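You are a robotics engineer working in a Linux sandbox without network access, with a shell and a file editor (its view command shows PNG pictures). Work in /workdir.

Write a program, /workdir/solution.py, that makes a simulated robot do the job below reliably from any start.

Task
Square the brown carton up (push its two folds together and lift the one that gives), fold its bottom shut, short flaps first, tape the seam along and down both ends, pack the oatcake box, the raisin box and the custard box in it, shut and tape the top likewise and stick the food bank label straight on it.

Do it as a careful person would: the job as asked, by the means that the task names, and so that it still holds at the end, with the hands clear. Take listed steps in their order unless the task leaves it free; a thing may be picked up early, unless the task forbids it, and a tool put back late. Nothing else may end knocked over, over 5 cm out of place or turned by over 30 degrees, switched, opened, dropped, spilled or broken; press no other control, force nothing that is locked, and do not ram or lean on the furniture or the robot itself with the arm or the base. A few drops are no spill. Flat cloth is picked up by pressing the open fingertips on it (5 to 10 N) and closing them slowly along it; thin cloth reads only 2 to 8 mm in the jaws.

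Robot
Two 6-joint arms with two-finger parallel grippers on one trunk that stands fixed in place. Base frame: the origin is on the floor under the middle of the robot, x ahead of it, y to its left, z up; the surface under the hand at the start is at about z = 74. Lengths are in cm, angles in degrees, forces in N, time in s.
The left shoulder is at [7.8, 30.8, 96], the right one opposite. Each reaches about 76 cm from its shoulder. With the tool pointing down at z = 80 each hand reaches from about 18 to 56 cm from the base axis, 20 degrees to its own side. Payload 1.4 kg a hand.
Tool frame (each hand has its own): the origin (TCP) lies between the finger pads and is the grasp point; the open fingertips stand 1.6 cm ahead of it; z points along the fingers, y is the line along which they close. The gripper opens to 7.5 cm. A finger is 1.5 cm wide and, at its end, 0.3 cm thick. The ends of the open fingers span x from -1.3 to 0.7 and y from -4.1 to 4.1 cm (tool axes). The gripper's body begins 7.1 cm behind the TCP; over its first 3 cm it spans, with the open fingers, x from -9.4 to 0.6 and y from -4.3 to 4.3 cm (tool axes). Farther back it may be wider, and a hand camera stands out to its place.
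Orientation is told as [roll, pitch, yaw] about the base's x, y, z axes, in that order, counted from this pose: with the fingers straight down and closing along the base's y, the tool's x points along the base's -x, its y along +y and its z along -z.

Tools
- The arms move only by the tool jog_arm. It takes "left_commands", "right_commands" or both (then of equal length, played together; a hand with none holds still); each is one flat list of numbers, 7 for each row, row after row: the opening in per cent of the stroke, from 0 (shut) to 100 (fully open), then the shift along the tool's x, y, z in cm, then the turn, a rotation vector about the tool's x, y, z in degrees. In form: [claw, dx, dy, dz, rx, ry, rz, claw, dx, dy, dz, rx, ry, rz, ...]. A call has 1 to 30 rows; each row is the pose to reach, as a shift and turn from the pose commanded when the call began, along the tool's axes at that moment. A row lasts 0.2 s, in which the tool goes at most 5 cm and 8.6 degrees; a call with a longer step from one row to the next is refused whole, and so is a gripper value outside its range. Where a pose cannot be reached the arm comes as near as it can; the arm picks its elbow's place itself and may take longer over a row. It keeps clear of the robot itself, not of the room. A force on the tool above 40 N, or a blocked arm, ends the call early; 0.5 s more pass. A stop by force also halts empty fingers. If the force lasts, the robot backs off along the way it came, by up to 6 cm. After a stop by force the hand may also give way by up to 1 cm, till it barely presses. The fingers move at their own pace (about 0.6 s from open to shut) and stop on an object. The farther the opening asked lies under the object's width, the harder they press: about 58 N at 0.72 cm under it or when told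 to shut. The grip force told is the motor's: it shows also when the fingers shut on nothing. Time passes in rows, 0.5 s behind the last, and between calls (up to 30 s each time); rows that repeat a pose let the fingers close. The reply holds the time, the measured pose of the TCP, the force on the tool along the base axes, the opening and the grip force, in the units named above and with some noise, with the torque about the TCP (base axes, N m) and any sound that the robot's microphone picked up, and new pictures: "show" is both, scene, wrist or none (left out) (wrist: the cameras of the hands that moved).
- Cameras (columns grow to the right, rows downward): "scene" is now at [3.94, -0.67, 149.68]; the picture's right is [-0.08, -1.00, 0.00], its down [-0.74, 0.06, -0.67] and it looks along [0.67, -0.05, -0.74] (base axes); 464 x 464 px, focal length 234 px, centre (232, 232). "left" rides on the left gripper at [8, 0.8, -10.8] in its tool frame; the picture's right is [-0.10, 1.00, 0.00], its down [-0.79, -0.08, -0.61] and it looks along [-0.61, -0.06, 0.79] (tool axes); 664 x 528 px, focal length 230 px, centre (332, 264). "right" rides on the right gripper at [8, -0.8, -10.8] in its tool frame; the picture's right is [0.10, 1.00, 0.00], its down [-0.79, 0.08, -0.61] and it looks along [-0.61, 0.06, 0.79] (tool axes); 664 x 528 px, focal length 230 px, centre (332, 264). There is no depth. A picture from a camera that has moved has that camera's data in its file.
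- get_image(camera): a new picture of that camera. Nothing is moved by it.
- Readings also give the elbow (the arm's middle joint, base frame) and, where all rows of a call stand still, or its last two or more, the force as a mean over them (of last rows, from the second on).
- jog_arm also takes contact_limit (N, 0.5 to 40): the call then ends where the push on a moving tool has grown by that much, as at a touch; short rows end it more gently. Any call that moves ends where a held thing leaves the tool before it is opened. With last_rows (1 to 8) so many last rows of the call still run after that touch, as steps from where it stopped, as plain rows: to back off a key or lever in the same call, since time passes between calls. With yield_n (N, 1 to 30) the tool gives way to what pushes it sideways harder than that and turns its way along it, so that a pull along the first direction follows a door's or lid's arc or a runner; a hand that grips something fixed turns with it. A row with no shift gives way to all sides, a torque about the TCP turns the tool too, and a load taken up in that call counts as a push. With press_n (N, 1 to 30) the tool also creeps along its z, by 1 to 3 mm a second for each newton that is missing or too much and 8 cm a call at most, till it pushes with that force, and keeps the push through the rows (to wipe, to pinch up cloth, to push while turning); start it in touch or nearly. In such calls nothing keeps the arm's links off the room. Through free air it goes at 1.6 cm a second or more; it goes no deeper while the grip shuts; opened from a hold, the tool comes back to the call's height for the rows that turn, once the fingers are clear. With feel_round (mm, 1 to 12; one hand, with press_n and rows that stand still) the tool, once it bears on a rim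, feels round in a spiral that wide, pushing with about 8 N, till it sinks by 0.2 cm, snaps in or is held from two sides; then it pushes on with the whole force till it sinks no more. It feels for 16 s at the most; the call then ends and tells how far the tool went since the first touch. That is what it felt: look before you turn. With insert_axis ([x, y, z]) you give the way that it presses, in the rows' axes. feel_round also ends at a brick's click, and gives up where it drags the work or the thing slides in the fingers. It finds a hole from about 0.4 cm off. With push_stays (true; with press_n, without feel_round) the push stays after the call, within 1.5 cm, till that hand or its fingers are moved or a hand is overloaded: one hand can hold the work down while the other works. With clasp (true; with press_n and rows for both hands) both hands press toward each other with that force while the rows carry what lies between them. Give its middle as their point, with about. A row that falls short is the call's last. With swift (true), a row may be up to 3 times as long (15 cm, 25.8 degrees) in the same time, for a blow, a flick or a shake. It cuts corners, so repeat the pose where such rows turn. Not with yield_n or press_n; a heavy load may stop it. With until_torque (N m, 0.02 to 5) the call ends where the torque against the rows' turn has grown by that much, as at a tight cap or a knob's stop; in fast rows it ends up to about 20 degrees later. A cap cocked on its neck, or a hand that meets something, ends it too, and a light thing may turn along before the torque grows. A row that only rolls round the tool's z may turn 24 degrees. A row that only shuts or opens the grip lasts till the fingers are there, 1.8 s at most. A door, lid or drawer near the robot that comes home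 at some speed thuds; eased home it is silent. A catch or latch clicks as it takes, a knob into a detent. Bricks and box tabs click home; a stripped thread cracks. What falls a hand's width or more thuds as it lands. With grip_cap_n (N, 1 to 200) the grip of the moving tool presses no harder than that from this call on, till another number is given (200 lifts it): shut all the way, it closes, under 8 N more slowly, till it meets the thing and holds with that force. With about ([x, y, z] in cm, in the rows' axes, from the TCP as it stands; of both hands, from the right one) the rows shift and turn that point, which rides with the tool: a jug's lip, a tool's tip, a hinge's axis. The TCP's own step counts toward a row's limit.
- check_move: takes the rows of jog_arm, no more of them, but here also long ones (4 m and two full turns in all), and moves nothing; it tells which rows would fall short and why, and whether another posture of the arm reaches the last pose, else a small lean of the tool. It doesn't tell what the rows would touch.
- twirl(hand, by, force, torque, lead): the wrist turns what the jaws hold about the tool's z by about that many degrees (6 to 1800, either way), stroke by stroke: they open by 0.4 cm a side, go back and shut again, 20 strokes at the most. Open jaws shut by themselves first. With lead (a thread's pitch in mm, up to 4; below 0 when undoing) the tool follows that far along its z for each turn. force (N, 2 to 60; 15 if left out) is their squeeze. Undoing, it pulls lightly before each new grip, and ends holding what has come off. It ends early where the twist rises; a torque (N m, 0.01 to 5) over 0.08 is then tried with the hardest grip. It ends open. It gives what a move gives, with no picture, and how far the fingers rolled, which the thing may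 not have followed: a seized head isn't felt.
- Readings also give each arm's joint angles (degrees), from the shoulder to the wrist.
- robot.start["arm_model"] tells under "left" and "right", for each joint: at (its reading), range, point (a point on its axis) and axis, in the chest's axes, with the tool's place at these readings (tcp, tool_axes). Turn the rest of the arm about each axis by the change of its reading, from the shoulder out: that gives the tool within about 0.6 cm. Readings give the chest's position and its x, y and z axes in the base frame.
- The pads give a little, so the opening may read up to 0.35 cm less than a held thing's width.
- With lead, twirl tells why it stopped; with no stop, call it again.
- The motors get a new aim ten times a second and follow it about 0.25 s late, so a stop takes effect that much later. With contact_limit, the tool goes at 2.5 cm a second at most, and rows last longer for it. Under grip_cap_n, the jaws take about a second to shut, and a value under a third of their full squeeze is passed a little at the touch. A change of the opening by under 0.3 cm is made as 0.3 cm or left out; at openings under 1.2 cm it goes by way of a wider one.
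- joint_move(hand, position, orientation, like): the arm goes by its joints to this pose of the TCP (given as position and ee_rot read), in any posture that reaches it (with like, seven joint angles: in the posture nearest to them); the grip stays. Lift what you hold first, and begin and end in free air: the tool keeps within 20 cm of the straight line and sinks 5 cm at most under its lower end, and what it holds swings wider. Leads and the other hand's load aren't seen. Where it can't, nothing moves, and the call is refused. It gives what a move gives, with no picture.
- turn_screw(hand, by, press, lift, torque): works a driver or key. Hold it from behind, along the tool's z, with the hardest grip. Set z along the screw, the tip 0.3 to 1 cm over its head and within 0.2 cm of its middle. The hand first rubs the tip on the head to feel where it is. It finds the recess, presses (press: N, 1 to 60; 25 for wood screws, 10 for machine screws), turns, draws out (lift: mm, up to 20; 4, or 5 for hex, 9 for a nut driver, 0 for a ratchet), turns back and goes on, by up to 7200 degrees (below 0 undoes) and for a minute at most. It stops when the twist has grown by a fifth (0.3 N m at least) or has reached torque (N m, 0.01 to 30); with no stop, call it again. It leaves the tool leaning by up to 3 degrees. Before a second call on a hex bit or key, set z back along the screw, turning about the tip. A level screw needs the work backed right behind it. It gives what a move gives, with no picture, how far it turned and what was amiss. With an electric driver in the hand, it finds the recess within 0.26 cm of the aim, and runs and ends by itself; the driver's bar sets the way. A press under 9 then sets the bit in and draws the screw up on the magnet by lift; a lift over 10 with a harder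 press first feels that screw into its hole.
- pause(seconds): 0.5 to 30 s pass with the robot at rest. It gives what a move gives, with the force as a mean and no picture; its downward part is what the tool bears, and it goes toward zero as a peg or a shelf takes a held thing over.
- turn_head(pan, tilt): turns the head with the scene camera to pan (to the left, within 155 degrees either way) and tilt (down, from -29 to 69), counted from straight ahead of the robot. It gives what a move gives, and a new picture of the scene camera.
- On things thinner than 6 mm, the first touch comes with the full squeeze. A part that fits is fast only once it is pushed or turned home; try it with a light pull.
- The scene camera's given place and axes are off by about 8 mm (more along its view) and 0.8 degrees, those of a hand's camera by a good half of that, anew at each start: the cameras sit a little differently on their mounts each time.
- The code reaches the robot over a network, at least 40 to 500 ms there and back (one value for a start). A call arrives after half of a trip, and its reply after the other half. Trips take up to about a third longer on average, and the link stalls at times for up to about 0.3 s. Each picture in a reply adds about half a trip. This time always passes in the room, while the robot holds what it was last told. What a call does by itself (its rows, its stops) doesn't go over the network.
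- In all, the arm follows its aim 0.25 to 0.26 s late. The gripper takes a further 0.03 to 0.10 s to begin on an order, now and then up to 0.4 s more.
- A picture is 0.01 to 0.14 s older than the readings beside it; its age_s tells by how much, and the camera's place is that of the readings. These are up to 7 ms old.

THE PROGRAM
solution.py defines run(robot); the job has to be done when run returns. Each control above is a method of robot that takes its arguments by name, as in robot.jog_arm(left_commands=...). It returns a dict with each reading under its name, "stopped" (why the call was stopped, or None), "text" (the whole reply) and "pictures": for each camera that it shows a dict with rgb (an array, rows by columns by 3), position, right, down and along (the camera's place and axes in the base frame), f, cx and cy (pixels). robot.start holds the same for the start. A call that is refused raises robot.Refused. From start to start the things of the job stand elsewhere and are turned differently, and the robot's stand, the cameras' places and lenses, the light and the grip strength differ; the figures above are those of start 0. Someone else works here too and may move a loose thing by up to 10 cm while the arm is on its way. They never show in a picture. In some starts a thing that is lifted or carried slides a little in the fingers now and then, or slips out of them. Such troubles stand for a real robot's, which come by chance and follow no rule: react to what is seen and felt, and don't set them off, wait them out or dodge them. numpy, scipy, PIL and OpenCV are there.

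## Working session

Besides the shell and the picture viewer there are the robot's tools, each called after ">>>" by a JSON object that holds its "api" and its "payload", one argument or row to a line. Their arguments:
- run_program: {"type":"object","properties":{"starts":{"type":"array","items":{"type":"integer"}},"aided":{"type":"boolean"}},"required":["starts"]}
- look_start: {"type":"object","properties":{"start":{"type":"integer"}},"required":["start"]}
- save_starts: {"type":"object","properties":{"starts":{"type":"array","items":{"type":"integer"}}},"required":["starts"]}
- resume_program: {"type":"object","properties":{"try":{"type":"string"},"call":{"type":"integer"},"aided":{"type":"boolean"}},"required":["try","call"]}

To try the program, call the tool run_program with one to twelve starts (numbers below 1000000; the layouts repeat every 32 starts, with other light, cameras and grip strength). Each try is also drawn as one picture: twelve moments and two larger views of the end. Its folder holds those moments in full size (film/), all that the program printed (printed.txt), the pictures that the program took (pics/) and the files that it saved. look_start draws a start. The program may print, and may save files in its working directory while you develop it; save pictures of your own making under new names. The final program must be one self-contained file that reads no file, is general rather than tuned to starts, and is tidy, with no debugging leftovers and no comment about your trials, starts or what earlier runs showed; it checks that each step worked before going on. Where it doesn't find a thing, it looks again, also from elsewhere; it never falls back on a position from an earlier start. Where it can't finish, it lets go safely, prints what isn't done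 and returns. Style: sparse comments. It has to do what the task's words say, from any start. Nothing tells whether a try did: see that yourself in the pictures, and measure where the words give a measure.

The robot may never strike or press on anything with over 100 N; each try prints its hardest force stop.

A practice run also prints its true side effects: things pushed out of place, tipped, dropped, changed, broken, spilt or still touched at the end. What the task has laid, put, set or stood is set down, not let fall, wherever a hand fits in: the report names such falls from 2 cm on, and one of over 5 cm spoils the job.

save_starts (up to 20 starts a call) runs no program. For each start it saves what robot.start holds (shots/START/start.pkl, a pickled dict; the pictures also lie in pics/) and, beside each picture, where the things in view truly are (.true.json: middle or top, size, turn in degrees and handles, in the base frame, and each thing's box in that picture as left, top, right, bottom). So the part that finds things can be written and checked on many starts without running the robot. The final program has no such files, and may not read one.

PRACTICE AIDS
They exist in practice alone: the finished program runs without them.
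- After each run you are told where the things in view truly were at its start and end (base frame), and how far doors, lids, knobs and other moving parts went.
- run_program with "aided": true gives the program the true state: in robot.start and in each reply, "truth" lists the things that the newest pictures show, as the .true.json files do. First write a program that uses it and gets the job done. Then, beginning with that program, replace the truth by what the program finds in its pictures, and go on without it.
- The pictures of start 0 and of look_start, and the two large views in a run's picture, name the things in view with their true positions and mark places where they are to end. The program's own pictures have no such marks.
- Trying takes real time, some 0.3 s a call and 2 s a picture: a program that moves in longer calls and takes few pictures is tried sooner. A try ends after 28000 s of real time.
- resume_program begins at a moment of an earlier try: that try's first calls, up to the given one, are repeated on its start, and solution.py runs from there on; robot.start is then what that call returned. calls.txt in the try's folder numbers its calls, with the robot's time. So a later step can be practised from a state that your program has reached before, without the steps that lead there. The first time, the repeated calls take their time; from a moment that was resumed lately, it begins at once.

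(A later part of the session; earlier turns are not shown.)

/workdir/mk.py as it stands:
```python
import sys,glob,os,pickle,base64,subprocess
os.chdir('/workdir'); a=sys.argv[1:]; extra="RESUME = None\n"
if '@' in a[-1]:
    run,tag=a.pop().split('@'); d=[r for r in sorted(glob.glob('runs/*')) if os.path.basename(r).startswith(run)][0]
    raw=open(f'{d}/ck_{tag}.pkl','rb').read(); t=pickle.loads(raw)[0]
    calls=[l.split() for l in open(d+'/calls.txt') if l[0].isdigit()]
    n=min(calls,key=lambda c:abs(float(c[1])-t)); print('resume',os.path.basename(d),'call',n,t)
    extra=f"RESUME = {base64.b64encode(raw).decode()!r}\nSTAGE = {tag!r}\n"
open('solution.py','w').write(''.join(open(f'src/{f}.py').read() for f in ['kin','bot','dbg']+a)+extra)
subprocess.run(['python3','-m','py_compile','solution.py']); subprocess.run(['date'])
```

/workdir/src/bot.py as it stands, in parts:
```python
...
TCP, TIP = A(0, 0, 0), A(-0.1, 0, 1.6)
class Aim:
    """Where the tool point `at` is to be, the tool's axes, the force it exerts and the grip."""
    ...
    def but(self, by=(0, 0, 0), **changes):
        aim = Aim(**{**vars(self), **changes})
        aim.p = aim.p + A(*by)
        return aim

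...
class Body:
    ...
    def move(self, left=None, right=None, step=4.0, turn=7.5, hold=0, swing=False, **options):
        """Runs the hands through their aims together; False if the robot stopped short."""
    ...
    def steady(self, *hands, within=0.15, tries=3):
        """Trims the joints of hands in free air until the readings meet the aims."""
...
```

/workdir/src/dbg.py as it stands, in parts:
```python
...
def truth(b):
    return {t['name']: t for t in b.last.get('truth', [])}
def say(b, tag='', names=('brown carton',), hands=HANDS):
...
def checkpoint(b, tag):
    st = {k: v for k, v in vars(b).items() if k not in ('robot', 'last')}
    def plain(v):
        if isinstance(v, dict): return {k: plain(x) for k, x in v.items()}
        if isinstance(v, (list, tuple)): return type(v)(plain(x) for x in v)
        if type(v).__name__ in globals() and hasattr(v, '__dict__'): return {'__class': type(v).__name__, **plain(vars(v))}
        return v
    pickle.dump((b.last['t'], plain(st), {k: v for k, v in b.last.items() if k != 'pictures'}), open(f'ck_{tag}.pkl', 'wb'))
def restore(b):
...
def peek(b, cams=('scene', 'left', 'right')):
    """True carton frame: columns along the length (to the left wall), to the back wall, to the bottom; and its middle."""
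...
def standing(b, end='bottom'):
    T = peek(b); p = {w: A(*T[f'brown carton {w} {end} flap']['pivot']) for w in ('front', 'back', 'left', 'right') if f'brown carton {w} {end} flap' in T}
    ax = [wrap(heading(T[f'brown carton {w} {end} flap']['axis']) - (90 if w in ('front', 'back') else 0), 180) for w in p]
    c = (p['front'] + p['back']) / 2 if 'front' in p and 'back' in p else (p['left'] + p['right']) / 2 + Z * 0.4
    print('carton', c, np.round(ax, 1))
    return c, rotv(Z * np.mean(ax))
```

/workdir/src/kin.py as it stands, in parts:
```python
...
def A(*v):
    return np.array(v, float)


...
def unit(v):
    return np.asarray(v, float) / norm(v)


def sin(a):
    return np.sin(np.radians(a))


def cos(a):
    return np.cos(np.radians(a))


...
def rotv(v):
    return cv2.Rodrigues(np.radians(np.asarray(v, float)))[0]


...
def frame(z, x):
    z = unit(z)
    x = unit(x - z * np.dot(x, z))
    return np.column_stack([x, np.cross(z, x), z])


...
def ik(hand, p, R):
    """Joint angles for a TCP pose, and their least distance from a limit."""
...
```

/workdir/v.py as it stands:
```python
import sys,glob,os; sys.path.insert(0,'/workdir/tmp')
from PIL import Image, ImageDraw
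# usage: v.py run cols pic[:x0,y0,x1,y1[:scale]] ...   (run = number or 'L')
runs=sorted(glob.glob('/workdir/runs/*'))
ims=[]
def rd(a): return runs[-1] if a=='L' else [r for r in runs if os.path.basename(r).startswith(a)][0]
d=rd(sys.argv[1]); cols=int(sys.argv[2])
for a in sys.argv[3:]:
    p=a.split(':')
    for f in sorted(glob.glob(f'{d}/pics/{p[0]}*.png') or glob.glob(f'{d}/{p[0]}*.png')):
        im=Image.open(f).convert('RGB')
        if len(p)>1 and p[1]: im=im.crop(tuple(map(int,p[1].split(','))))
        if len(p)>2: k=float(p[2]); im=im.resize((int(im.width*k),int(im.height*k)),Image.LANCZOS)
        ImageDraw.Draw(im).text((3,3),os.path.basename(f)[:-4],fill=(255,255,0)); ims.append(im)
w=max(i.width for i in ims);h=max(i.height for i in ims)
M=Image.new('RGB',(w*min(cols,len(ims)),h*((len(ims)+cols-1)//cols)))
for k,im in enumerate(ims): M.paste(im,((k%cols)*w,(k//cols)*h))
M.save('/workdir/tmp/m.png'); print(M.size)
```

```bash
cd /workdir && python3 v.py 003 2 003_right 005_right 009_right 012_left
```

```text
(1328, 1056)
```

View /workdir/tmp/m.png

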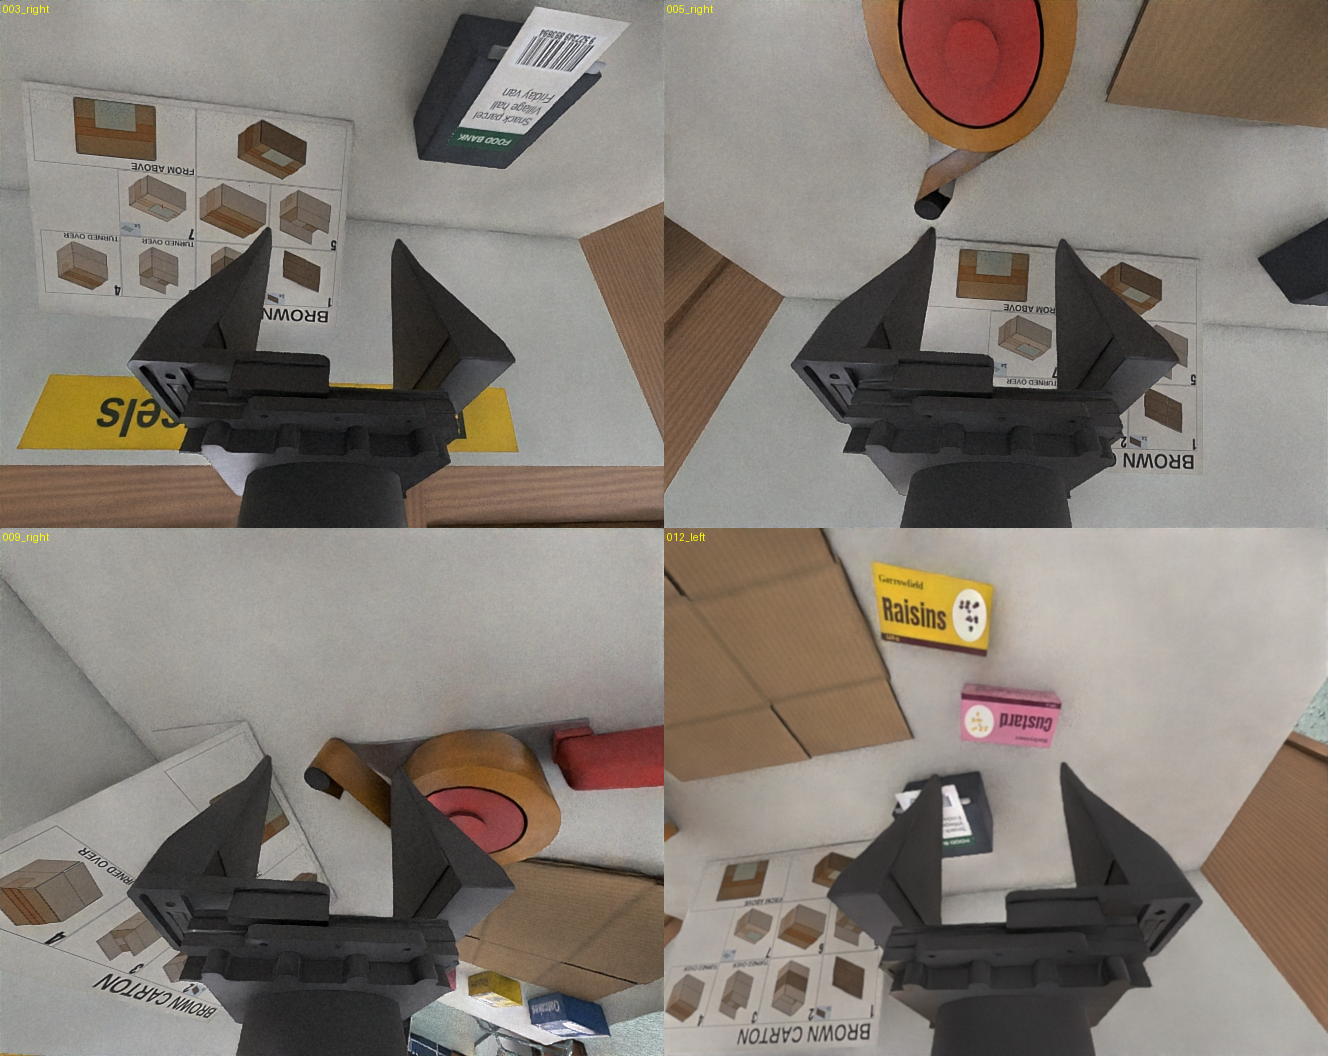

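```bash
cd /workdir && python3 v.py 003 2 004_right 006_right 008_right 009_right:280,180,480,340:3.3
```

```text
(1328, 1056)
```

View /workdir/tmp/m.png

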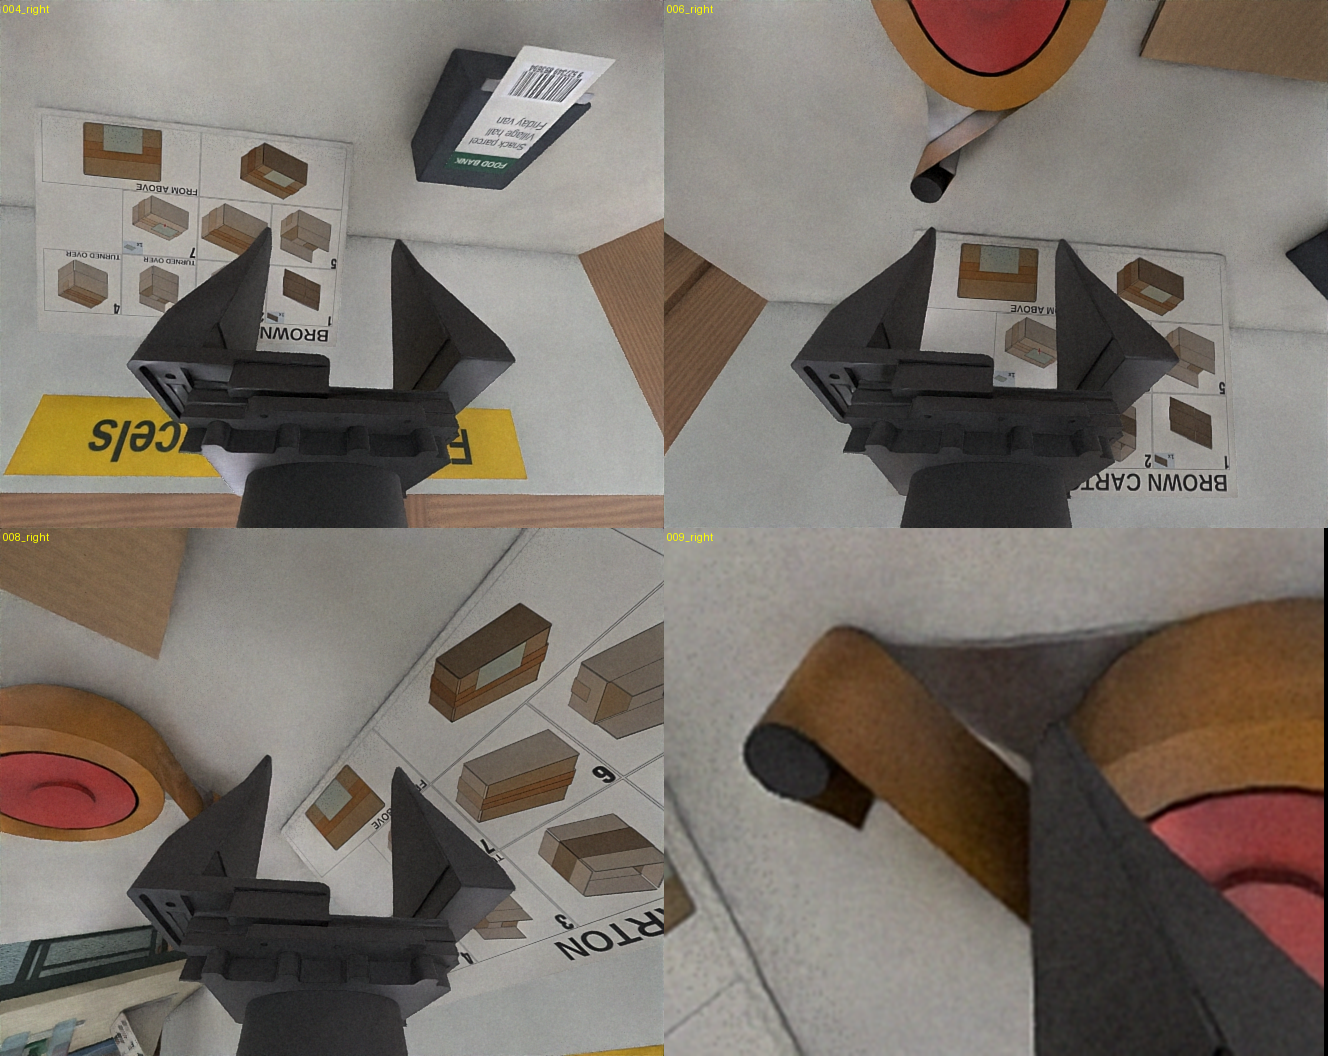

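```bash
cd /workdir && cat > src/gunlib.py <<'E'
GT = frame(A(cos(60), 0, -sin(60)), A(1, 0, 1))
ROLLER = GT.T @ A(20.5, -7.3, 0)
def gun(p, tilt, W, f=(0, 0, 0)):
    return Aim(p, W @ rotv(-X * tilt) @ np.column_stack([-Z, -Y, -X]) @ GT, ROLLER, f=W @ A(*f), grip=0)
def sayg(b, tag):
    say(b, tag); T = truth(b)
    for k, t in T.items():
        if 'tape' in k: print('      ', k, {a: v for a, v in t.items() if a not in ('name', 'size', 'box')})
E
cat > src/exp24.py <<'E'
def run(robot):
    b = Body(robot)
    restore(b)
    c, W = standing(b); b.v = c, W
    g = peek(b, ['scene'])['red tape gun']; G = rotv(Z * (g['yaw'] + 10)); p = A(*g['handles'][0]) + G @ X * 2
    at = Aim(p, G @ GT, TCP, grip=80)
    b.move(right=at.but(Z * 12), swing=True)
    b.move(right=[at.but(Z * 4), at.but(-Z * 0.4)], step=2); b.steady('right'); sayg(b, 'at')
    b.move(right=at.but(-Z * 0.4, grip=0), hold=3, grip_cap_n=200)
    b.right.load = 4.5, GT.T @ A(8, 0, 0)
    b.move(right=at.but(Z * 20, grip=0), step=2); sayg(b, 'lift'); print(b.right.width)
    b.move(right=gun(c + W @ A(0, -22, -2), 10, W), swing=True, step=3, turn=5)
    b.move(right=gun(c + W @ A(0, -15, -4), 10, W), step=2); b.steady('right'); b.move(right=b.right.aim, show='both'); sayg(b, 'near')
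    checkpoint(b, 'gun')
    tape(b)
def tape(b):
    c, W = b.v
    P = lambda y, z, tilt, fy=0, fz=0: gun(c + W @ A(0, y, z), tilt, W, (0, fy, fz))
    b.move(right=[P(-12.4, -4, 10), P(-12.4, -4, 10, 4)], step=0.7, hold=2, show='both'); sayg(b, 'wall')
    b.move(right=P(-12.4, 0, 10, 4), step=0.7, show='both'); sayg(b, 'up')
    b.move(right=[P(-12, 0.9, 15, 3, -3), P(-11, 1.3, 20, 1, -5), P(-6, 1.3, 30, 1, -6)], step=0.7, show='both'); sayg(b, 'top')
    checkpoint(b, 'top')
E
python3 mk.py gunlib exp24 047@held; python3 dry.py 27 | grep -E "MARGIN|UNREACH|Error"
```

```text
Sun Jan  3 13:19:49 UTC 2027
resume 047_start27 call ['94', '226.5', 's', 'jog_arm'] 226.5Traceback (most recent call last):
  File "/workdir/dry.py", line 44, in <module>
    m=Mock(int(sys.argv[1])); S.run(m); print('MARGIN end t',m.r['t'])
                              ~~~~~^^^
  File "/workdir/solution.py", line 363, in run
    g = peek(b, ['scene'])['red tape gun']; G = rotv(Z * (g['yaw'] + 10)); p = A(*g['handles'][0]) + G @ X * 2
        ~~~~~~~~~~~~~~~~~~^^^^^^^^^^^^^^^^
KeyError: 'red tape gun'
```

```bash
cd /workdir && sed -i "s/g = peek(b, \['scene'\])\['red tape gun'\];/g = dict(yaw=10, handles=[[44.5, -42.9, 76.9]]);/" src/exp24.py; python3 mk.py gunlib exp24 047@held; python3 dry.py 27 | grep -E "MARGIN|UNREACH|Error"
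```

```text
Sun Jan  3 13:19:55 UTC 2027
resume 047_start27 call ['94', '226.5', 's', 'jog_arm'] 226.5
UNREACHABLE right [ 46.4 -42.2  88.9] [-29.  16. 120.  24.  68. 135.] -16.7
MARGIN right -16.7 [ 46.4 -42.2  88.9] [-29.  16. 120.  24.  68. 135.] t 226.5
UNREACHABLE right [ 46.4 -42.2  76.5] [-29.  37. 126.  -3.  68. 135.] -16.7
MARGIN right -16.7 [ 46.4 -42.2  86.9] [-29.  19. 122.  19.  68. 135.] t 234.1
UNREACHABLE right [ 46.4 -42.2  76.5] [-29.  37. 126.  -3.  68. 135.] -16.7
MARGIN right -16.7 [ 46.4 -42.2  76.5] [-29.  37. 126.  -3.  68. 135.] t 236.2
UNREACHABLE right [ 46.4 -42.2  76.5] [-29.  37. 126.  -3.  68. 135.] -16.7
MARGIN right -16.7 [ 46.4 -42.2  76.5] [-29.  37. 126.  -3.  68. 135.] t 237.1
UNREACHABLE right [ 46.4 -42.2  76.5] [-29.  37. 126.  -3.  68. 135.] -16.7
MARGIN right -16.7 [ 46.4 -42.2  76.5] [-29.  37. 126.  -3.  68. 135.] t 238.0
UNREACHABLE right [ 46.4 -42.2  76.5] [-29.  37. 126.  -3.  68. 135.] -16.7
MARGIN right -16.7 [ 46.4 -42.2  76.5] [-29.  37. 126.  -3.  68. 135.] t 238.9
UNREACHABLE right [ 46.4 -42.2  96.9] [-29.   9. 109.  42.  68. 135.] -16.7
MARGIN right -16.7 [ 46.4 -42.2  78.4] [-29.  33. 126.   0.  68. 135.] t 240.4
MARGIN right -12.7 [ 68.  -39.7  97.8] [-28.   8. 109.  41.  69. 131.] t 243.5
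MARGIN end t 266.1
```

```bash
cd /workdir && cat > tmp/g1.py <<'E'
import sys; sys.path.insert(0,'src')
from kin import *
import pickle
print([j['range'] for j in pickle.load(open('shots/0/start.pkl','rb'))['arm_model']['right']['joints']] if 0 else '')
np.set_printoptions(precision=0,suppress=True,linewidth=200)
for gam in (45,60,75,90,105):
  GT = frame(A(cos(gam), 0, -sin(gam)), A(1, 0, 0.01) if gam>80 else A(1,0,1))
  print('gamma',gam)
  for x in (34,40,46):
    out=[]
    for y in (-42,-48,-54,-60):
      ok=[d for d in range(-20,90) if ik('right',A(x,y,76.7),rotv(Z*d)@GT)[1]>2]
      out.append(ok[0] if ok else 99)
    print('  ',x,out)
E
python3 tmp/g1.py; python3 - <<'E'
import pickle
m=pickle.load(open('/workdir/shots/0/start.pkl','rb'))['arm_model']['right']
print(str(m)[:900])
E
```

```text
gamma 45
   34 [21, 14, 8, 4]
   40 [29, 22, 17, 12]
   46 [35, 29, 23, 18]
gamma 60
   34 [23, 15, 9, 5]
   40 [30, 23, 17, 12]
   46 [35, 29, 23, 18]
gamma 75
   34 [27, 19, 13, 7]
   40 [33, 26, 19, 14]
   46 [38, 31, 25, 19]
gamma 90
   34 [34, 25, 18, 12]
   40 [39, 31, 24, 18]
   46 [42, 35, 29, 23]
gamma 105
   34 [42, 33, 25, 18]
   40 [46, 37, 30, 24]
   46 [49, 41, 34, 28]
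{'at': [17.33, 14.96, 0.0, 93.03, 71.49, 89.29, 17.14], 'range': [[-148.0, 173.0], [-88.0, 118.0], [0.0, 0.0], [2.0, 175.0], [-88.0, 88.0], [2.0, 178.0], [-118.0, 118.0]], 'point': [[6.0, -30.0, -4.09], [7.91, -29.4, 0.0], [7.91, -29.4, 0.0], [14.42, -27.37, 25.5], [38.43, -19.88, 23.64], [42.26, -18.69, 16.28], [38.51, -19.81, 12.72]], 'axis': [[0.0, 0.0, 1.0], [-0.2978, 0.9546, 0.0], [0.0, 0.0, 0.0], [-0.2978, 0.9546, 0.0], [-0.2978, 0.9546, 0.0], [-0.9546, -0.2978, -0.009], [0.0049, 0.0145, -0.9999]], 'slides': [False, False, False, False, False, False, False], 'tcp': [34.18, -19.64, -0.4], 'tool_axes': [[-1.0, -0.0032, -0.005], [-0.0033, 0.9999, 0.0145], [0.0049, 0.0145, -0.9999]]}
```

```bash
cd /workdir && sed -i "s/at = Aim(p, G @ GT, TCP, grip=80)/at = Aim(p, rotv(Z * 36) @ GT, TCP, grip=80)/; s/b.move(right=at.but(-Z \* 0.4, grip=0), hold=3, grip_cap_n=200)/b.move(right=at.but(-Z * 0.4, grip=0), hold=3, grip_cap_n=200); b.move(right=b.right.aim, show='scene'); sayg(b, 'grip')/" src/exp24.py; python3 mk.py gunlib exp24 047@held; python3 dry.py 27 | grep -E "MARGIN|UNREACH|Error"
```

```text
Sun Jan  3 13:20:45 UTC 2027
resume 047_start27 call ['94', '226.5', 's', 'jog_arm'] 226.5
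MARGIN end t 265.3
```

>>> {"api": "resume_program", "payload": {
  "try": "047_start27",
  "call": 94,
  "aided": true
}}

```text
start 27: the program ran to its end; ended at 264 s after 17 calls; force stops 0; side effects: wj carton back bottom is still touched; wj carton front bottom is still touched; wj gun is still touched; picture: runs/048_start27/film.png
truly, at the start (base frame, cm): brown carton middle [43.8, -4.0, 74.2], turned -91.0 degrees; oatcake box middle [36.5, 20.0, 76.0], turned -87.0 degrees; brown carton inside top [39.3, -3.9, 81.8], turned -91.0 degrees; raisin box middle [46.7, 25.9, 75.8], turned 72.0 degrees; custard box middle [58.1, 17.8, 76.1], turned 4.0 degrees; food bank label middle [69.0, 10.0, 81.5], turned -90.0 degrees; brown carton front bottom flap middle [34.9, -3.8, 74.2], turned to 0.0 degrees (shut 90.0, open 0.0); brown carton left bottom flap middle [35.3, -0.3, 74.8], turned to 0.0 degrees (shut 90.0, open 0.0); brown carton back bottom flap middle [34.7, -18.8, 75.1], turned to 0.0 degrees (shut 90.0, open 0.0); brown carton left wall middle [43.8, -0.4, 74.8], turned to 2.0 degrees (shut 90.0, open 0.0); brown carton back wall middle [43.6, -18.9, 75.1], turned to 178.0 degrees (shut 90.0, open 0.0); brown carton front top flap middle [52.6, -4.1, 74.2], turned to 0.0 degrees (shut 90.0, open 0.0); brown carton left top flap middle [52.3, -0.5, 74.8], turned to 0.0 degrees (shut 90.0, open 0.0); brown carton back top flap middle [52.5, -19.1, 75.1], turned to 0.0 degrees (shut 90.0, open 0.0); red tape gun middle [53.4, -39.6, 76.9], turned 10.0 degrees
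truly, at the end (base frame, cm): brown carton middle [31.2, -4.2, 86.6], turned -95.0 degrees; oatcake box middle [36.5, 20.0, 76.0], turned -87.0 degrees; brown carton inside top [38.9, -4.8, 91.1], turned -95.0 degrees; raisin box middle [46.7, 25.9, 75.8], turned 72.0 degrees; custard box middle [58.1, 17.8, 76.1], turned 4.0 degrees; food bank label middle [69.0, 10.0, 81.5], turned -90.0 degrees; brown carton left bottom flap middle [39.3, 2.3, 90.5], turned to 102.5 degrees (shut 90.0, open 0.0); brown carton front bottom flap middle [35.0, -4.5, 91.7], turned to 90.6 degrees (shut 90.0, open 0.0); brown carton left wall middle [39.8, 6.0, 86.6], turned to 87.5 degrees (shut 90.0, open 0.0); brown carton back bottom flap middle [42.7, -5.8, 91.7], turned to 90.6 degrees (shut 90.0, open 0.0); red tape gun middle [37.5, -13.9, 106.8], turned -100.0 degrees; brown carton back wall middle [46.5, -6.1, 86.6], turned to 92.5 degrees (shut 90.0, open 0.0); brown carton right bottom flap middle [38.4, -12.6, 90.6], turned to 101.6 degrees (shut 90.0, open 0.0); brown carton left top flap middle [39.8, 6.0, 78.2], turned to -0.0 degrees (shut 90.0, open 0.0); brown carton front top flap middle [31.3, -4.2, 77.8], turned to 1.6 degrees (shut 90.0, open 0.0); brown carton back top flap middle [46.5, -6.1, 77.8], turned to -0.2 degrees (shut 90.0, open 0.0)
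truly, parts that move: brown carton front bottom flap turns from 90 (shut) to 0 (open) degrees: 0 at the start, 0 to 90.6 on the way, 90.6 at the end; brown carton left bottom flap turns from 90 (shut) to 0 (open) degrees: 0 at the start, 0 to 102.6 on the way, 102.5 at the end; brown carton back bottom flap turns from 90 (shut) to 0 (open) degrees: 0 at the start, -0.2 to 90.6 on the way, 90.6 at the end; brown carton left wall turns from 90 (shut) to 0 (open) degrees: 2 at the start, 2 to 87.5 on the way, 87.5 at the end; brown carton back wall turns from 90 (shut) to 0 (open) degrees: 178 at the start, 92.5 to 178 on the way, 92.5 at the end; brown carton front top flap turns from 90 (shut) to 0 (open) degrees: 0 at the start, -2.1 to 2.4 on the way, 1.6 at the end; brown carton left top flap turns from 90 (shut) to 0 (open) degrees: 0 at the start, 0 to 0 on the way, -0 at the end; brown carton back top flap turns from 90 (shut) to 0 (open) degrees: 0 at the start, -0.8 to 3.8 on the way, -0.2 at the end
carton [39.1 -5.3 91.7] [-5.1 -5.1 -7.5 -7.5]
[at] t238 L[39.4 0.4 92.2] e[ 0.1 -0.1 0.1] F[-2 1 14] R[ 46.6 -42.2 76.6] e[0.2 0. 0.1] F[-3 0 5] bbf=91 btf=2 bw=93 fbf=91 lbf=103 lw=87 rbf=102 |brown [31.5, -4.3, 86.6] y-95 t90
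       red tape gun {'centre': [53.2, -39.4, 77.3], 'yaw': 15.0, 'tilt': 6, 'foot_top_z': [72.8, 81.7], 'handles': [[44.7, -43.5, 76.3]]}
[grip] t240 L[39.4 0.4 92.2] e[ 0.1 -0.1 0.1] F[-1 0 15] R[ 47.2 -42.6 76.9] e[ 0.9 -0.4 0.4] F[-2 0 4] bbf=91 btf=2 bw=93 fbf=91 lbf=103 lw=87 rbf=102 |brown [31.5, -4.3, 86.6] y-95 t90
       red tape gun {'centre': [52.9, -37.5, 77.0], 'yaw': 33.0, 'tilt': 1, 'foot_top_z': [73.8, 80.1], 'handles': [[46.0, -44.1, 76.9]]}
[lift] t243 L[39.4 0.4 92.2] e[ 0.1 -0.1 0.1] F[-1 -1 14] R[ 46.6 -42.3 96.4] e[ 0.2 -0.1 -0.5] F[ 1 0 -7] bbf=91 btf=2 bw=93 fbf=91 lbf=103 lw=87 rbf=102 |brown [31.5, -4.3, 86.6] y-95 t90
       red tape gun {'centre': [52.1, -37.3, 96.0], 'yaw': 33.0, 'tilt': 2, 'foot_top_z': [92.7, 99.3], 'handles': [[45.2, -43.8, 96.1]]}
2.18
[near] t255 L[39.4 0.4 92.2] e[ 0.1 -0.1 0.1] F[-1 0 15] R[ 37.5 -20.3 87.6] e[ 0.1 -0. -0.1] F[-2 0 -7] bbf=91 btf=-1 bw=92 fbf=91 ftf=2 lbf=103 lw=88 rbf=102 |brown [31.1, -4.2, 86.6] y-95 t90
       red tape gun {'centre': [37.3, -26.2, 101.5], 'yaw': -77.0, 'tilt': 92, 'foot_top_z': [85.5, 117.6], 'handles': [[37.3, -23.4, 110.6]]}
[wall] t257 L[39.4 0.4 92.2] e[ 0.1 -0.1 0.1] F[-2 -1 14] R[ 38.5 -14.8 88.4] e[0.7 2.8 0.7] F[-2 -4 -6] bbf=91 btf=-1 bw=92 fbf=91 ftf=2 lbf=102 lw=88 rbf=102 |brown [31.2, -4.2, 86.6] y-95 t90
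       red tape gun {'centre': [38.0, -22.1, 101.8], 'yaw': -49.0, 'tilt': 93, 'foot_top_z': [86.0, 117.5], 'handles': [[37.8, -19.9, 111.0]]}
[up] t259 L[39.4 0.4 92.2] e[ 0.1 -0.1 0.1] F[-1 -1 15] R[ 38.6 -14.8 92.3] e[0.8 2.8 0.6] F[-1 -5 -8] bbf=91 btf=-1 bw=92 fbf=91 ftf=2 lbf=102 lw=88 rbf=102 |brown [31.2, -4.2, 86.6] y-95 t90
       red tape gun {'centre': [38.1, -22.0, 105.7], 'yaw': -50.0, 'tilt': 93, 'foot_top_z': [90.0, 121.5], 'handles': [[37.8, -19.8, 115.0]]}
[top] t264 L[39.4 0.4 92.2] e[ 0.1 -0.1 0.1] F[-2 0 14] R[ 36. -14.1 92. ] e[-2.5 -2.9 -1. ] F[-2 -9 -7] bbf=91 bw=92 fbf=91 ftf=2 lbf=102 lw=88 rbf=102 |brown [31.2, -4.2, 86.6] y-95 t90
       red tape gun {'centre': [37.5, -13.9, 106.8], 'yaw': -100.0, 'tilt': 88, 'foot_top_z': [90.4, 123.2], 'handles': [[38.5, -7.5, 113.7]]}
```

```bash
cd /workdir && ls runs/048*/pics | grep png | tr '\n' ' '; python3 v.py L 2 '1??_right' 
```

```text
127_scene.png 128_scene.png 136_scene.png 143_right.png 143_scene.png 144_right.png 144_scene.png 145_right.png 145_scene.png 146_right.png 146_scene.png (1328, 1056)
```

View /workdir/runs/048_start27/film.png

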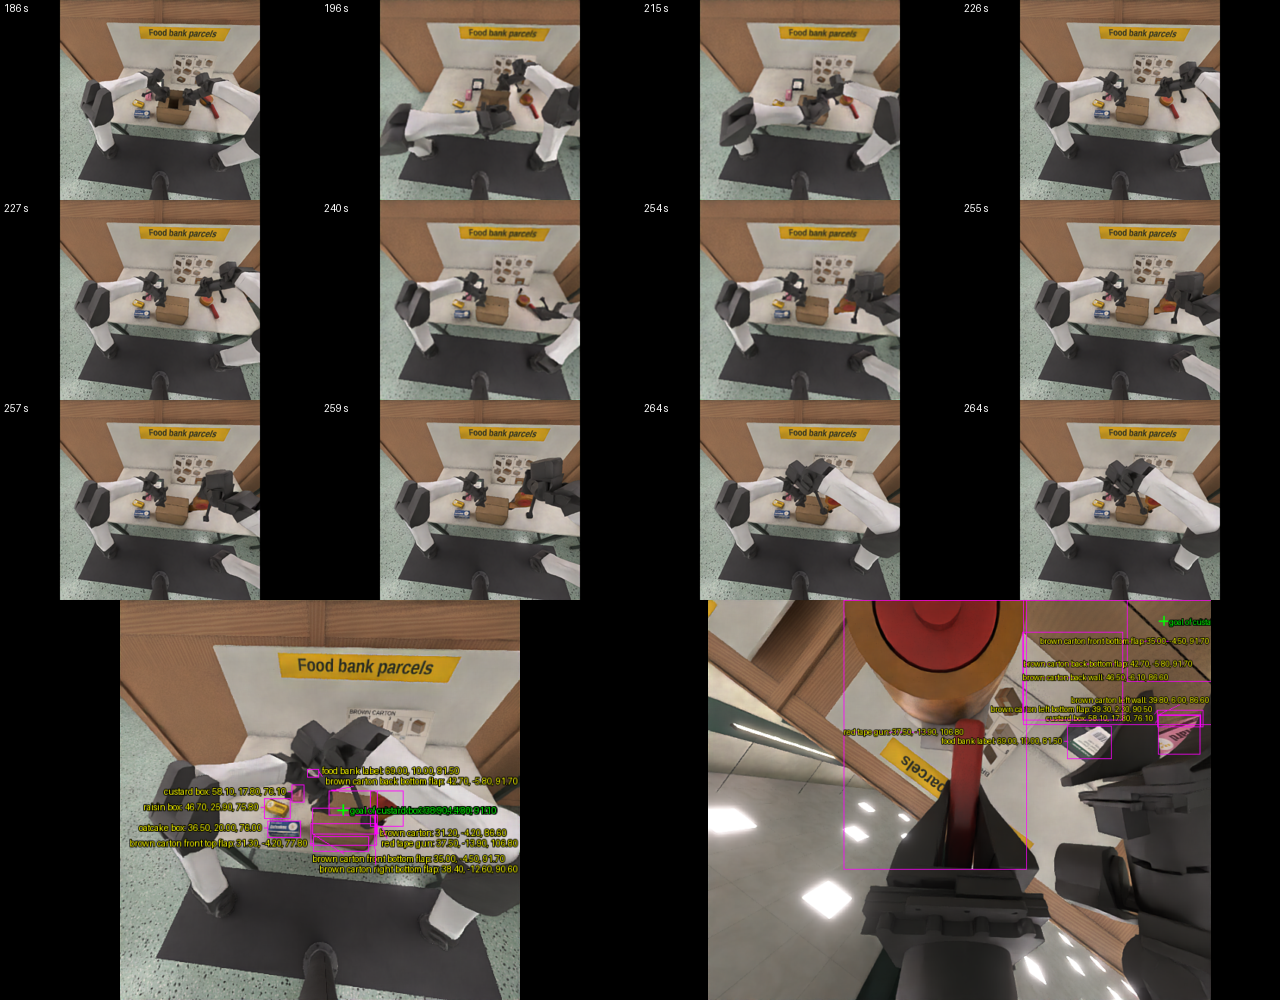

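```bash
cd /workdir && cat > src/gunlib.py <<'E'
GT = frame(A(cos(60), 0, -sin(60)), A(1, 0, 1))
GT = rotv(-Z * 7) @ GT
ROLLER = GT.T @ A(20.5, -7.3, 0)
def gun(p, tilt, W, f=(0, 0, 0)):
    return Aim(p, W @ rotv(-X * tilt) @ np.column_stack([-Z, -Y, -X]) @ GT, ROLLER, f=W @ A(*f), grip=0)
def sayg(b, tag, cams=('left',)):
    say(b, tag, hands=['right']); T = truth(b)
    for cam in cams: T.update({t['name']: t for t in b.robot.get_image(camera=cam).get('truth', [])})
    for k, t in T.items():
        if k == 'red tape gun':
            h = A(*t['handles'][0]); x = unit(A(*t['centre']) - h); z = b.right.R @ GT.T @ Z; y = unit(np.cross(z, x))
            print('      roller', h + 22.5 * x - 7.3 * y)
        elif 'tape' in k: print('      ', k, {a: v for a, v in t.items() if a not in ('name', 'box')})
E
cat > src/exp24.py <<'E'
def run(robot):
    b = Body(robot)
    restore(b)
    c, W = b.v
    P = lambda y, z, tilt, fy=0, fz=0: gun(c + W @ A(0, y, z), tilt, W, (0, fy, fz))
    b.move(right=P(-15, -4, 10), show='scene'); sayg(b, 'near')
    b.move(right=[P(-12.4, -4, 10), P(-12.4, -4, 10, 4)], step=0.7, hold=2, show='scene'); sayg(b, 'wall')
    b.move(right=P(-12.4, 0, 10, 4), step=0.7, show='scene'); sayg(b, 'up')
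    b.move(right=[P(-12.2, 1.2, 10, 3, 0), P(-11, 1.8, 12, 1, -1), P(-10, 1.3, 14, 1, -6), P(-6, 1.3, 15, 1, -6)], step=0.7, show='scene'); sayg(b, 'top')
    checkpoint(b, 'top')
    b.move(right=P(-6, 6, 15), step=0.7, show='scene'); sayg(b, 'lift')
    b.move(right=P(-14, 12, 15), step=1, show='scene'); sayg(b, 'lift')
E
python3 mk.py gunlib exp24 048@gun; python3 dry.py 27 | grep -E "MARGIN|UNREACH|Error"
```

```text
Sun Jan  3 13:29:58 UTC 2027
resume 048_start27 call ['108', '254.6', 's', 'jog_arm'] 254.6
MARGIN end t 268.4
```

>>> {"api": "resume_program", "payload": {
  "try": "048_start27",
  "call": 108,
  "aided": true
}}

```text
start 27: the program ran to its end; ended at 270 s after 12 calls; force stops 0; side effects: wj carton back bottom is still touched; wj carton front bottom is still touched; wj gun is still touched; picture: runs/049_start27/film.png
truly, at the start (base frame, cm): brown carton middle [43.8, -4.0, 74.2], turned -91.0 degrees; oatcake box middle [36.5, 20.0, 76.0], turned -87.0 degrees; brown carton inside top [39.3, -3.9, 81.8], turned -91.0 degrees; raisin box middle [46.7, 25.9, 75.8], turned 72.0 degrees; custard box middle [58.1, 17.8, 76.1], turned 4.0 degrees; food bank label middle [69.0, 10.0, 81.5], turned -90.0 degrees; brown carton front bottom flap middle [34.9, -3.8, 74.2], turned to 0.0 degrees (shut 90.0, open 0.0); brown carton left bottom flap middle [35.3, -0.3, 74.8], turned to 0.0 degrees (shut 90.0, open 0.0); brown carton back bottom flap middle [34.7, -18.8, 75.1], turned to 0.0 degrees (shut 90.0, open 0.0); brown carton left wall middle [43.8, -0.4, 74.8], turned to 2.0 degrees (shut 90.0, open 0.0); brown carton back wall middle [43.6, -18.9, 75.1], turned to 178.0 degrees (shut 90.0, open 0.0);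 brown carton front top flap middle [52.6, -4.1, 74.2], turned to 0.0 degrees (shut 90.0, open 0.0); brown carton left top flap middle [52.3, -0.5, 74.8], turned to 0.0 degrees (shut 90.0, open 0.0); brown carton back top flap middle [52.5, -19.1, 75.1], turned to 0.0 degrees (shut 90.0, open 0.0); red tape gun middle [53.4, -39.6, 76.9], turned 10.0 degrees
truly, at the end (base frame, cm): brown carton middle [31.3, -4.2, 86.6], turned -95.0 degrees; oatcake box middle [36.5, 20.0, 76.0], turned -87.0 degrees; brown carton inside top [38.9, -4.9, 91.1], turned -95.0 degrees; raisin box middle [46.7, 25.9, 75.8], turned 72.0 degrees; custard box middle [58.1, 17.8, 76.1], turned 4.0 degrees; food bank label middle [69.0, 10.0, 81.5], turned -90.0 degrees; brown carton left bottom flap middle [39.4, 2.2, 90.5], turned to 102.6 degrees (shut 90.0, open 0.0); brown carton front bottom flap middle [35.1, -4.6, 91.7], turned to 90.6 degrees (shut 90.0, open 0.0); brown carton left wall middle [39.9, 5.9, 86.6], turned to 87.7 degrees (shut 90.0, open 0.0); brown carton back bottom flap middle [42.7, -5.8, 91.7], turned to 90.6 degrees (shut 90.0, open 0.0); red tape gun middle [37.6, -22.6, 117.9], turned -68.0 degrees; brown carton back wall middle [46.5, -6.2, 86.6], turned to 92.3 degrees (shut 90.0, open 0.0); brown carton right bottom flap middle [38.4, -12.6, 90.6], turned to 101.6 degrees (shut 90.0, open 0.0); brown carton left top flap middle [39.9, 5.9, 78.2], turned to -0.0 degrees (shut 90.0, open 0.0); brown carton front top flap middle [31.3, -4.3, 77.8], turned to 1.3 degrees (shut 90.0, open 0.0); brown carton right wall middle [37.9, -16.4, 86.6], turned to 87.7 degrees (shut 90.0, open 0.0)
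truly, parts that move: brown carton front bottom flap turns from 90 (shut) to 0 (open) degrees: 0 at the start, 0 to 90.6 on the way, 90.6 at the end; brown carton left bottom flap turns from 90 (shut) to 0 (open) degrees: 0 at the start, 0 to 102.6 on the way, 102.6 at the end; brown carton back bottom flap turns from 90 (shut) to 0 (open) degrees: 0 at the start, 0 to 90.6 on the way, 90.6 at the end; brown carton left wall turns from 90 (shut) to 0 (open) degrees: 2 at the start, 2 to 87.7 on the way, 87.7 at the end; brown carton back wall turns from 90 (shut) to 0 (open) degrees: 178 at the start, 92.3 to 178 on the way, 92.3 at the end; brown carton front top flap turns from 90 (shut) to 0 (open) degrees: 0 at the start, 0 to 2.4 on the way, 1.3 at the end; brown carton left top flap turns from 90 (shut) to 0 (open) degrees: 0 at the start, 0 to 0 on the way, -0 at the end; brown carton back top flap turns from 90 (shut) to 0 (open) degrees: 0 at the start, 0 to 0 on the way, 0 at the end
[near] t256 R[ 37.7 -19.8 88.1] e[0.2 0.4 0.4] F[ 2 3 -1] bbf=91 bw=92 fbf=91 ftf=2 lbf=103 lw=88 rbf=102 rw=88 |brown [31.1, -4.2, 86.6] y-95 t90
      roller [ 38.7 -20.   87.7]
   ! heard: rip
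[wall] t258 R[ 37.8 -17.2 87.7] e[ 0.1 0.5 -0. ] F[-2 -4 -6] bbf=91 bw=92 fbf=91 ftf=2 lbf=103 lw=88 rbf=102 rw=88 |brown [31.2, -4.2, 86.6] y-95 t90
      roller [ 38.6 -18.   87.3]
[up] t260 R[ 37.8 -17.2 91.6] e[ 0.1 0.4 -0.1] F[-1 -5 -7] bbf=91 bw=92 fbf=91 ftf=2 lbf=103 lw=88 rbf=102 rw=88 |brown [31.2, -4.2, 86.6] y-95 t90
      roller [ 38.7 -18.2  91.2]
   ! heard: snap, rip, rip
[top] t264 R[ 38.9 -10.  93.5] e[0.5 1.3 0.5] F[-1 -7 -4] bbf=91 bw=92 fbf=91 ftf=1 lbf=103 lw=88 rbf=102 rw=88 |brown [31.3, -4.2, 86.6] y-95 t90
      roller [ 39.8 -10.3  93.2]
[lift] t266 R[ 38.5 -10.6 97.9] e[0. 0.6 0.2] F[ -3 -5 -11] bbf=91 bw=92 fbf=91 ftf=1 lbf=103 lw=88 rbf=102 rw=88 |brown [31.3, -4.2, 86.6] y-95 t90
      roller [ 39.3 -10.8  97.4]
   ! heard: snap
[lift] t269 R[ 37.7 -18.9 103.8] e[0.2 0.4 0.1] F[-1 -1 -7] bbf=91 bw=92 fbf=91 ftf=1 lbf=103 lw=88 rbf=102 rw=88 |brown [31.3, -4.2, 86.6] y-95 t90
      roller [ 38.5 -18.9 103.5]
```

```bash
cd /workdir && ls runs/049*/pics | grep png | tr '\n' ' '; python3 v.py L 3 '1??_left:100,0,560,400'
```

```text
145_right.png 145_scene.png 146_scene.png 147_left.png 148_scene.png 149_left.png 150_scene.png 151_left.png 152_scene.png 153_left.png 154_scene.png 155_left.png 156_scene.png 157_left.png (1380, 800)
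```

View /workdir/tmp/m.png

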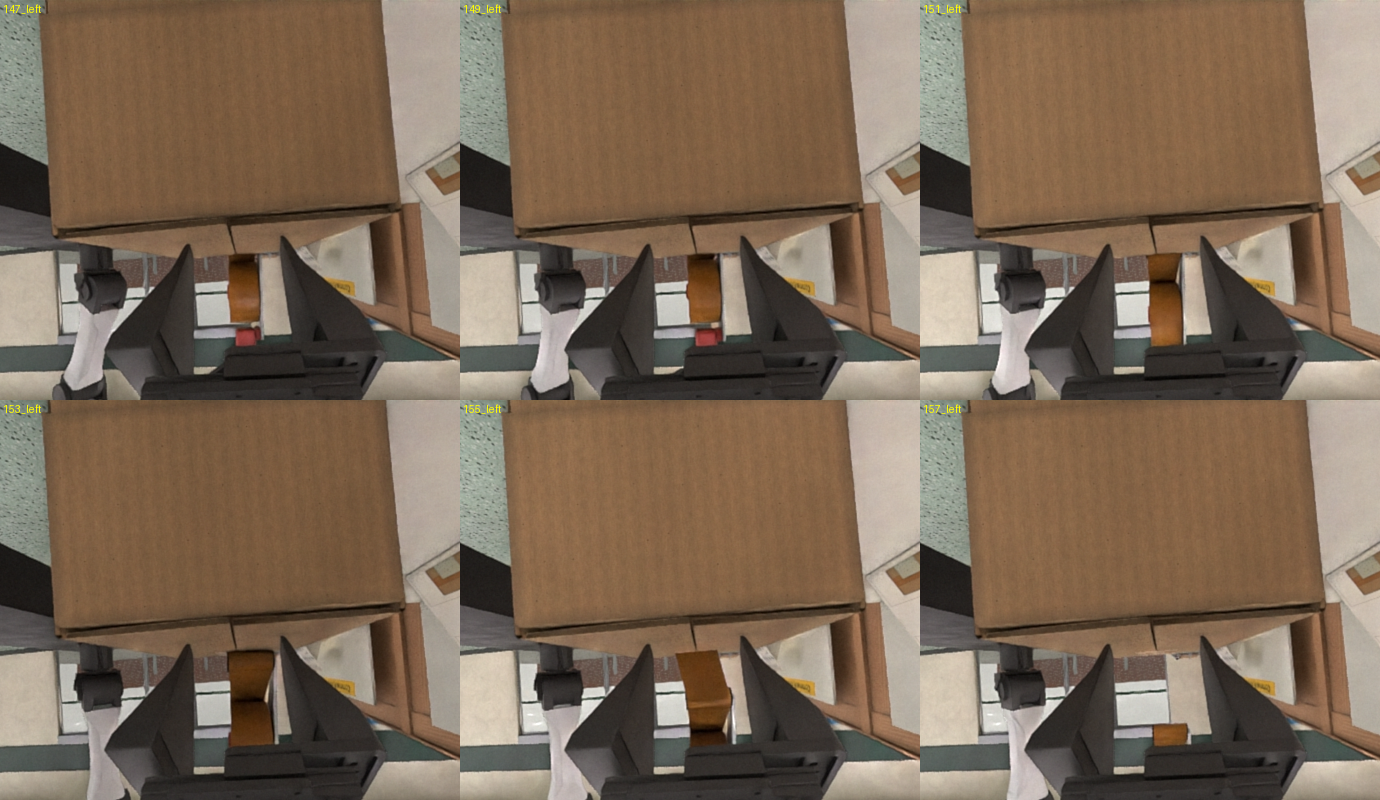

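```bash
cd /workdir && python3 v.py L 2 '152_scene:170,190,330,310:4' '154_scene:170,190,330,310:4' '156_scene:170,190,330,310:4' ; cat runs/049*/pics/156_scene*.json | head -c 600; ls runs/049*; ls runs/049*/film
```

```text
(1280, 960)
{"position": [3.1, 0.69, 148.63], "right": [0.0895, -0.996, 0.0], "down": [-0.8207, -0.0738, -0.5666], "along": [0.5643, 0.0508, -0.824], "f": 206.9, "cx": 232.0, "cy": 232.0, "age_s": 0.095}calls.txt
ck_top.pkl
film
film.png
log.pkl
pics
printed.txt
solution.py
00_225s.png
01_238s.png
02_250s.png
03_255s.png
04_256s.png
05_258s.png
06_258s.png
07_260s.png
08_264s.png
09_266s.png
10_269s.png
11_270s.png
```

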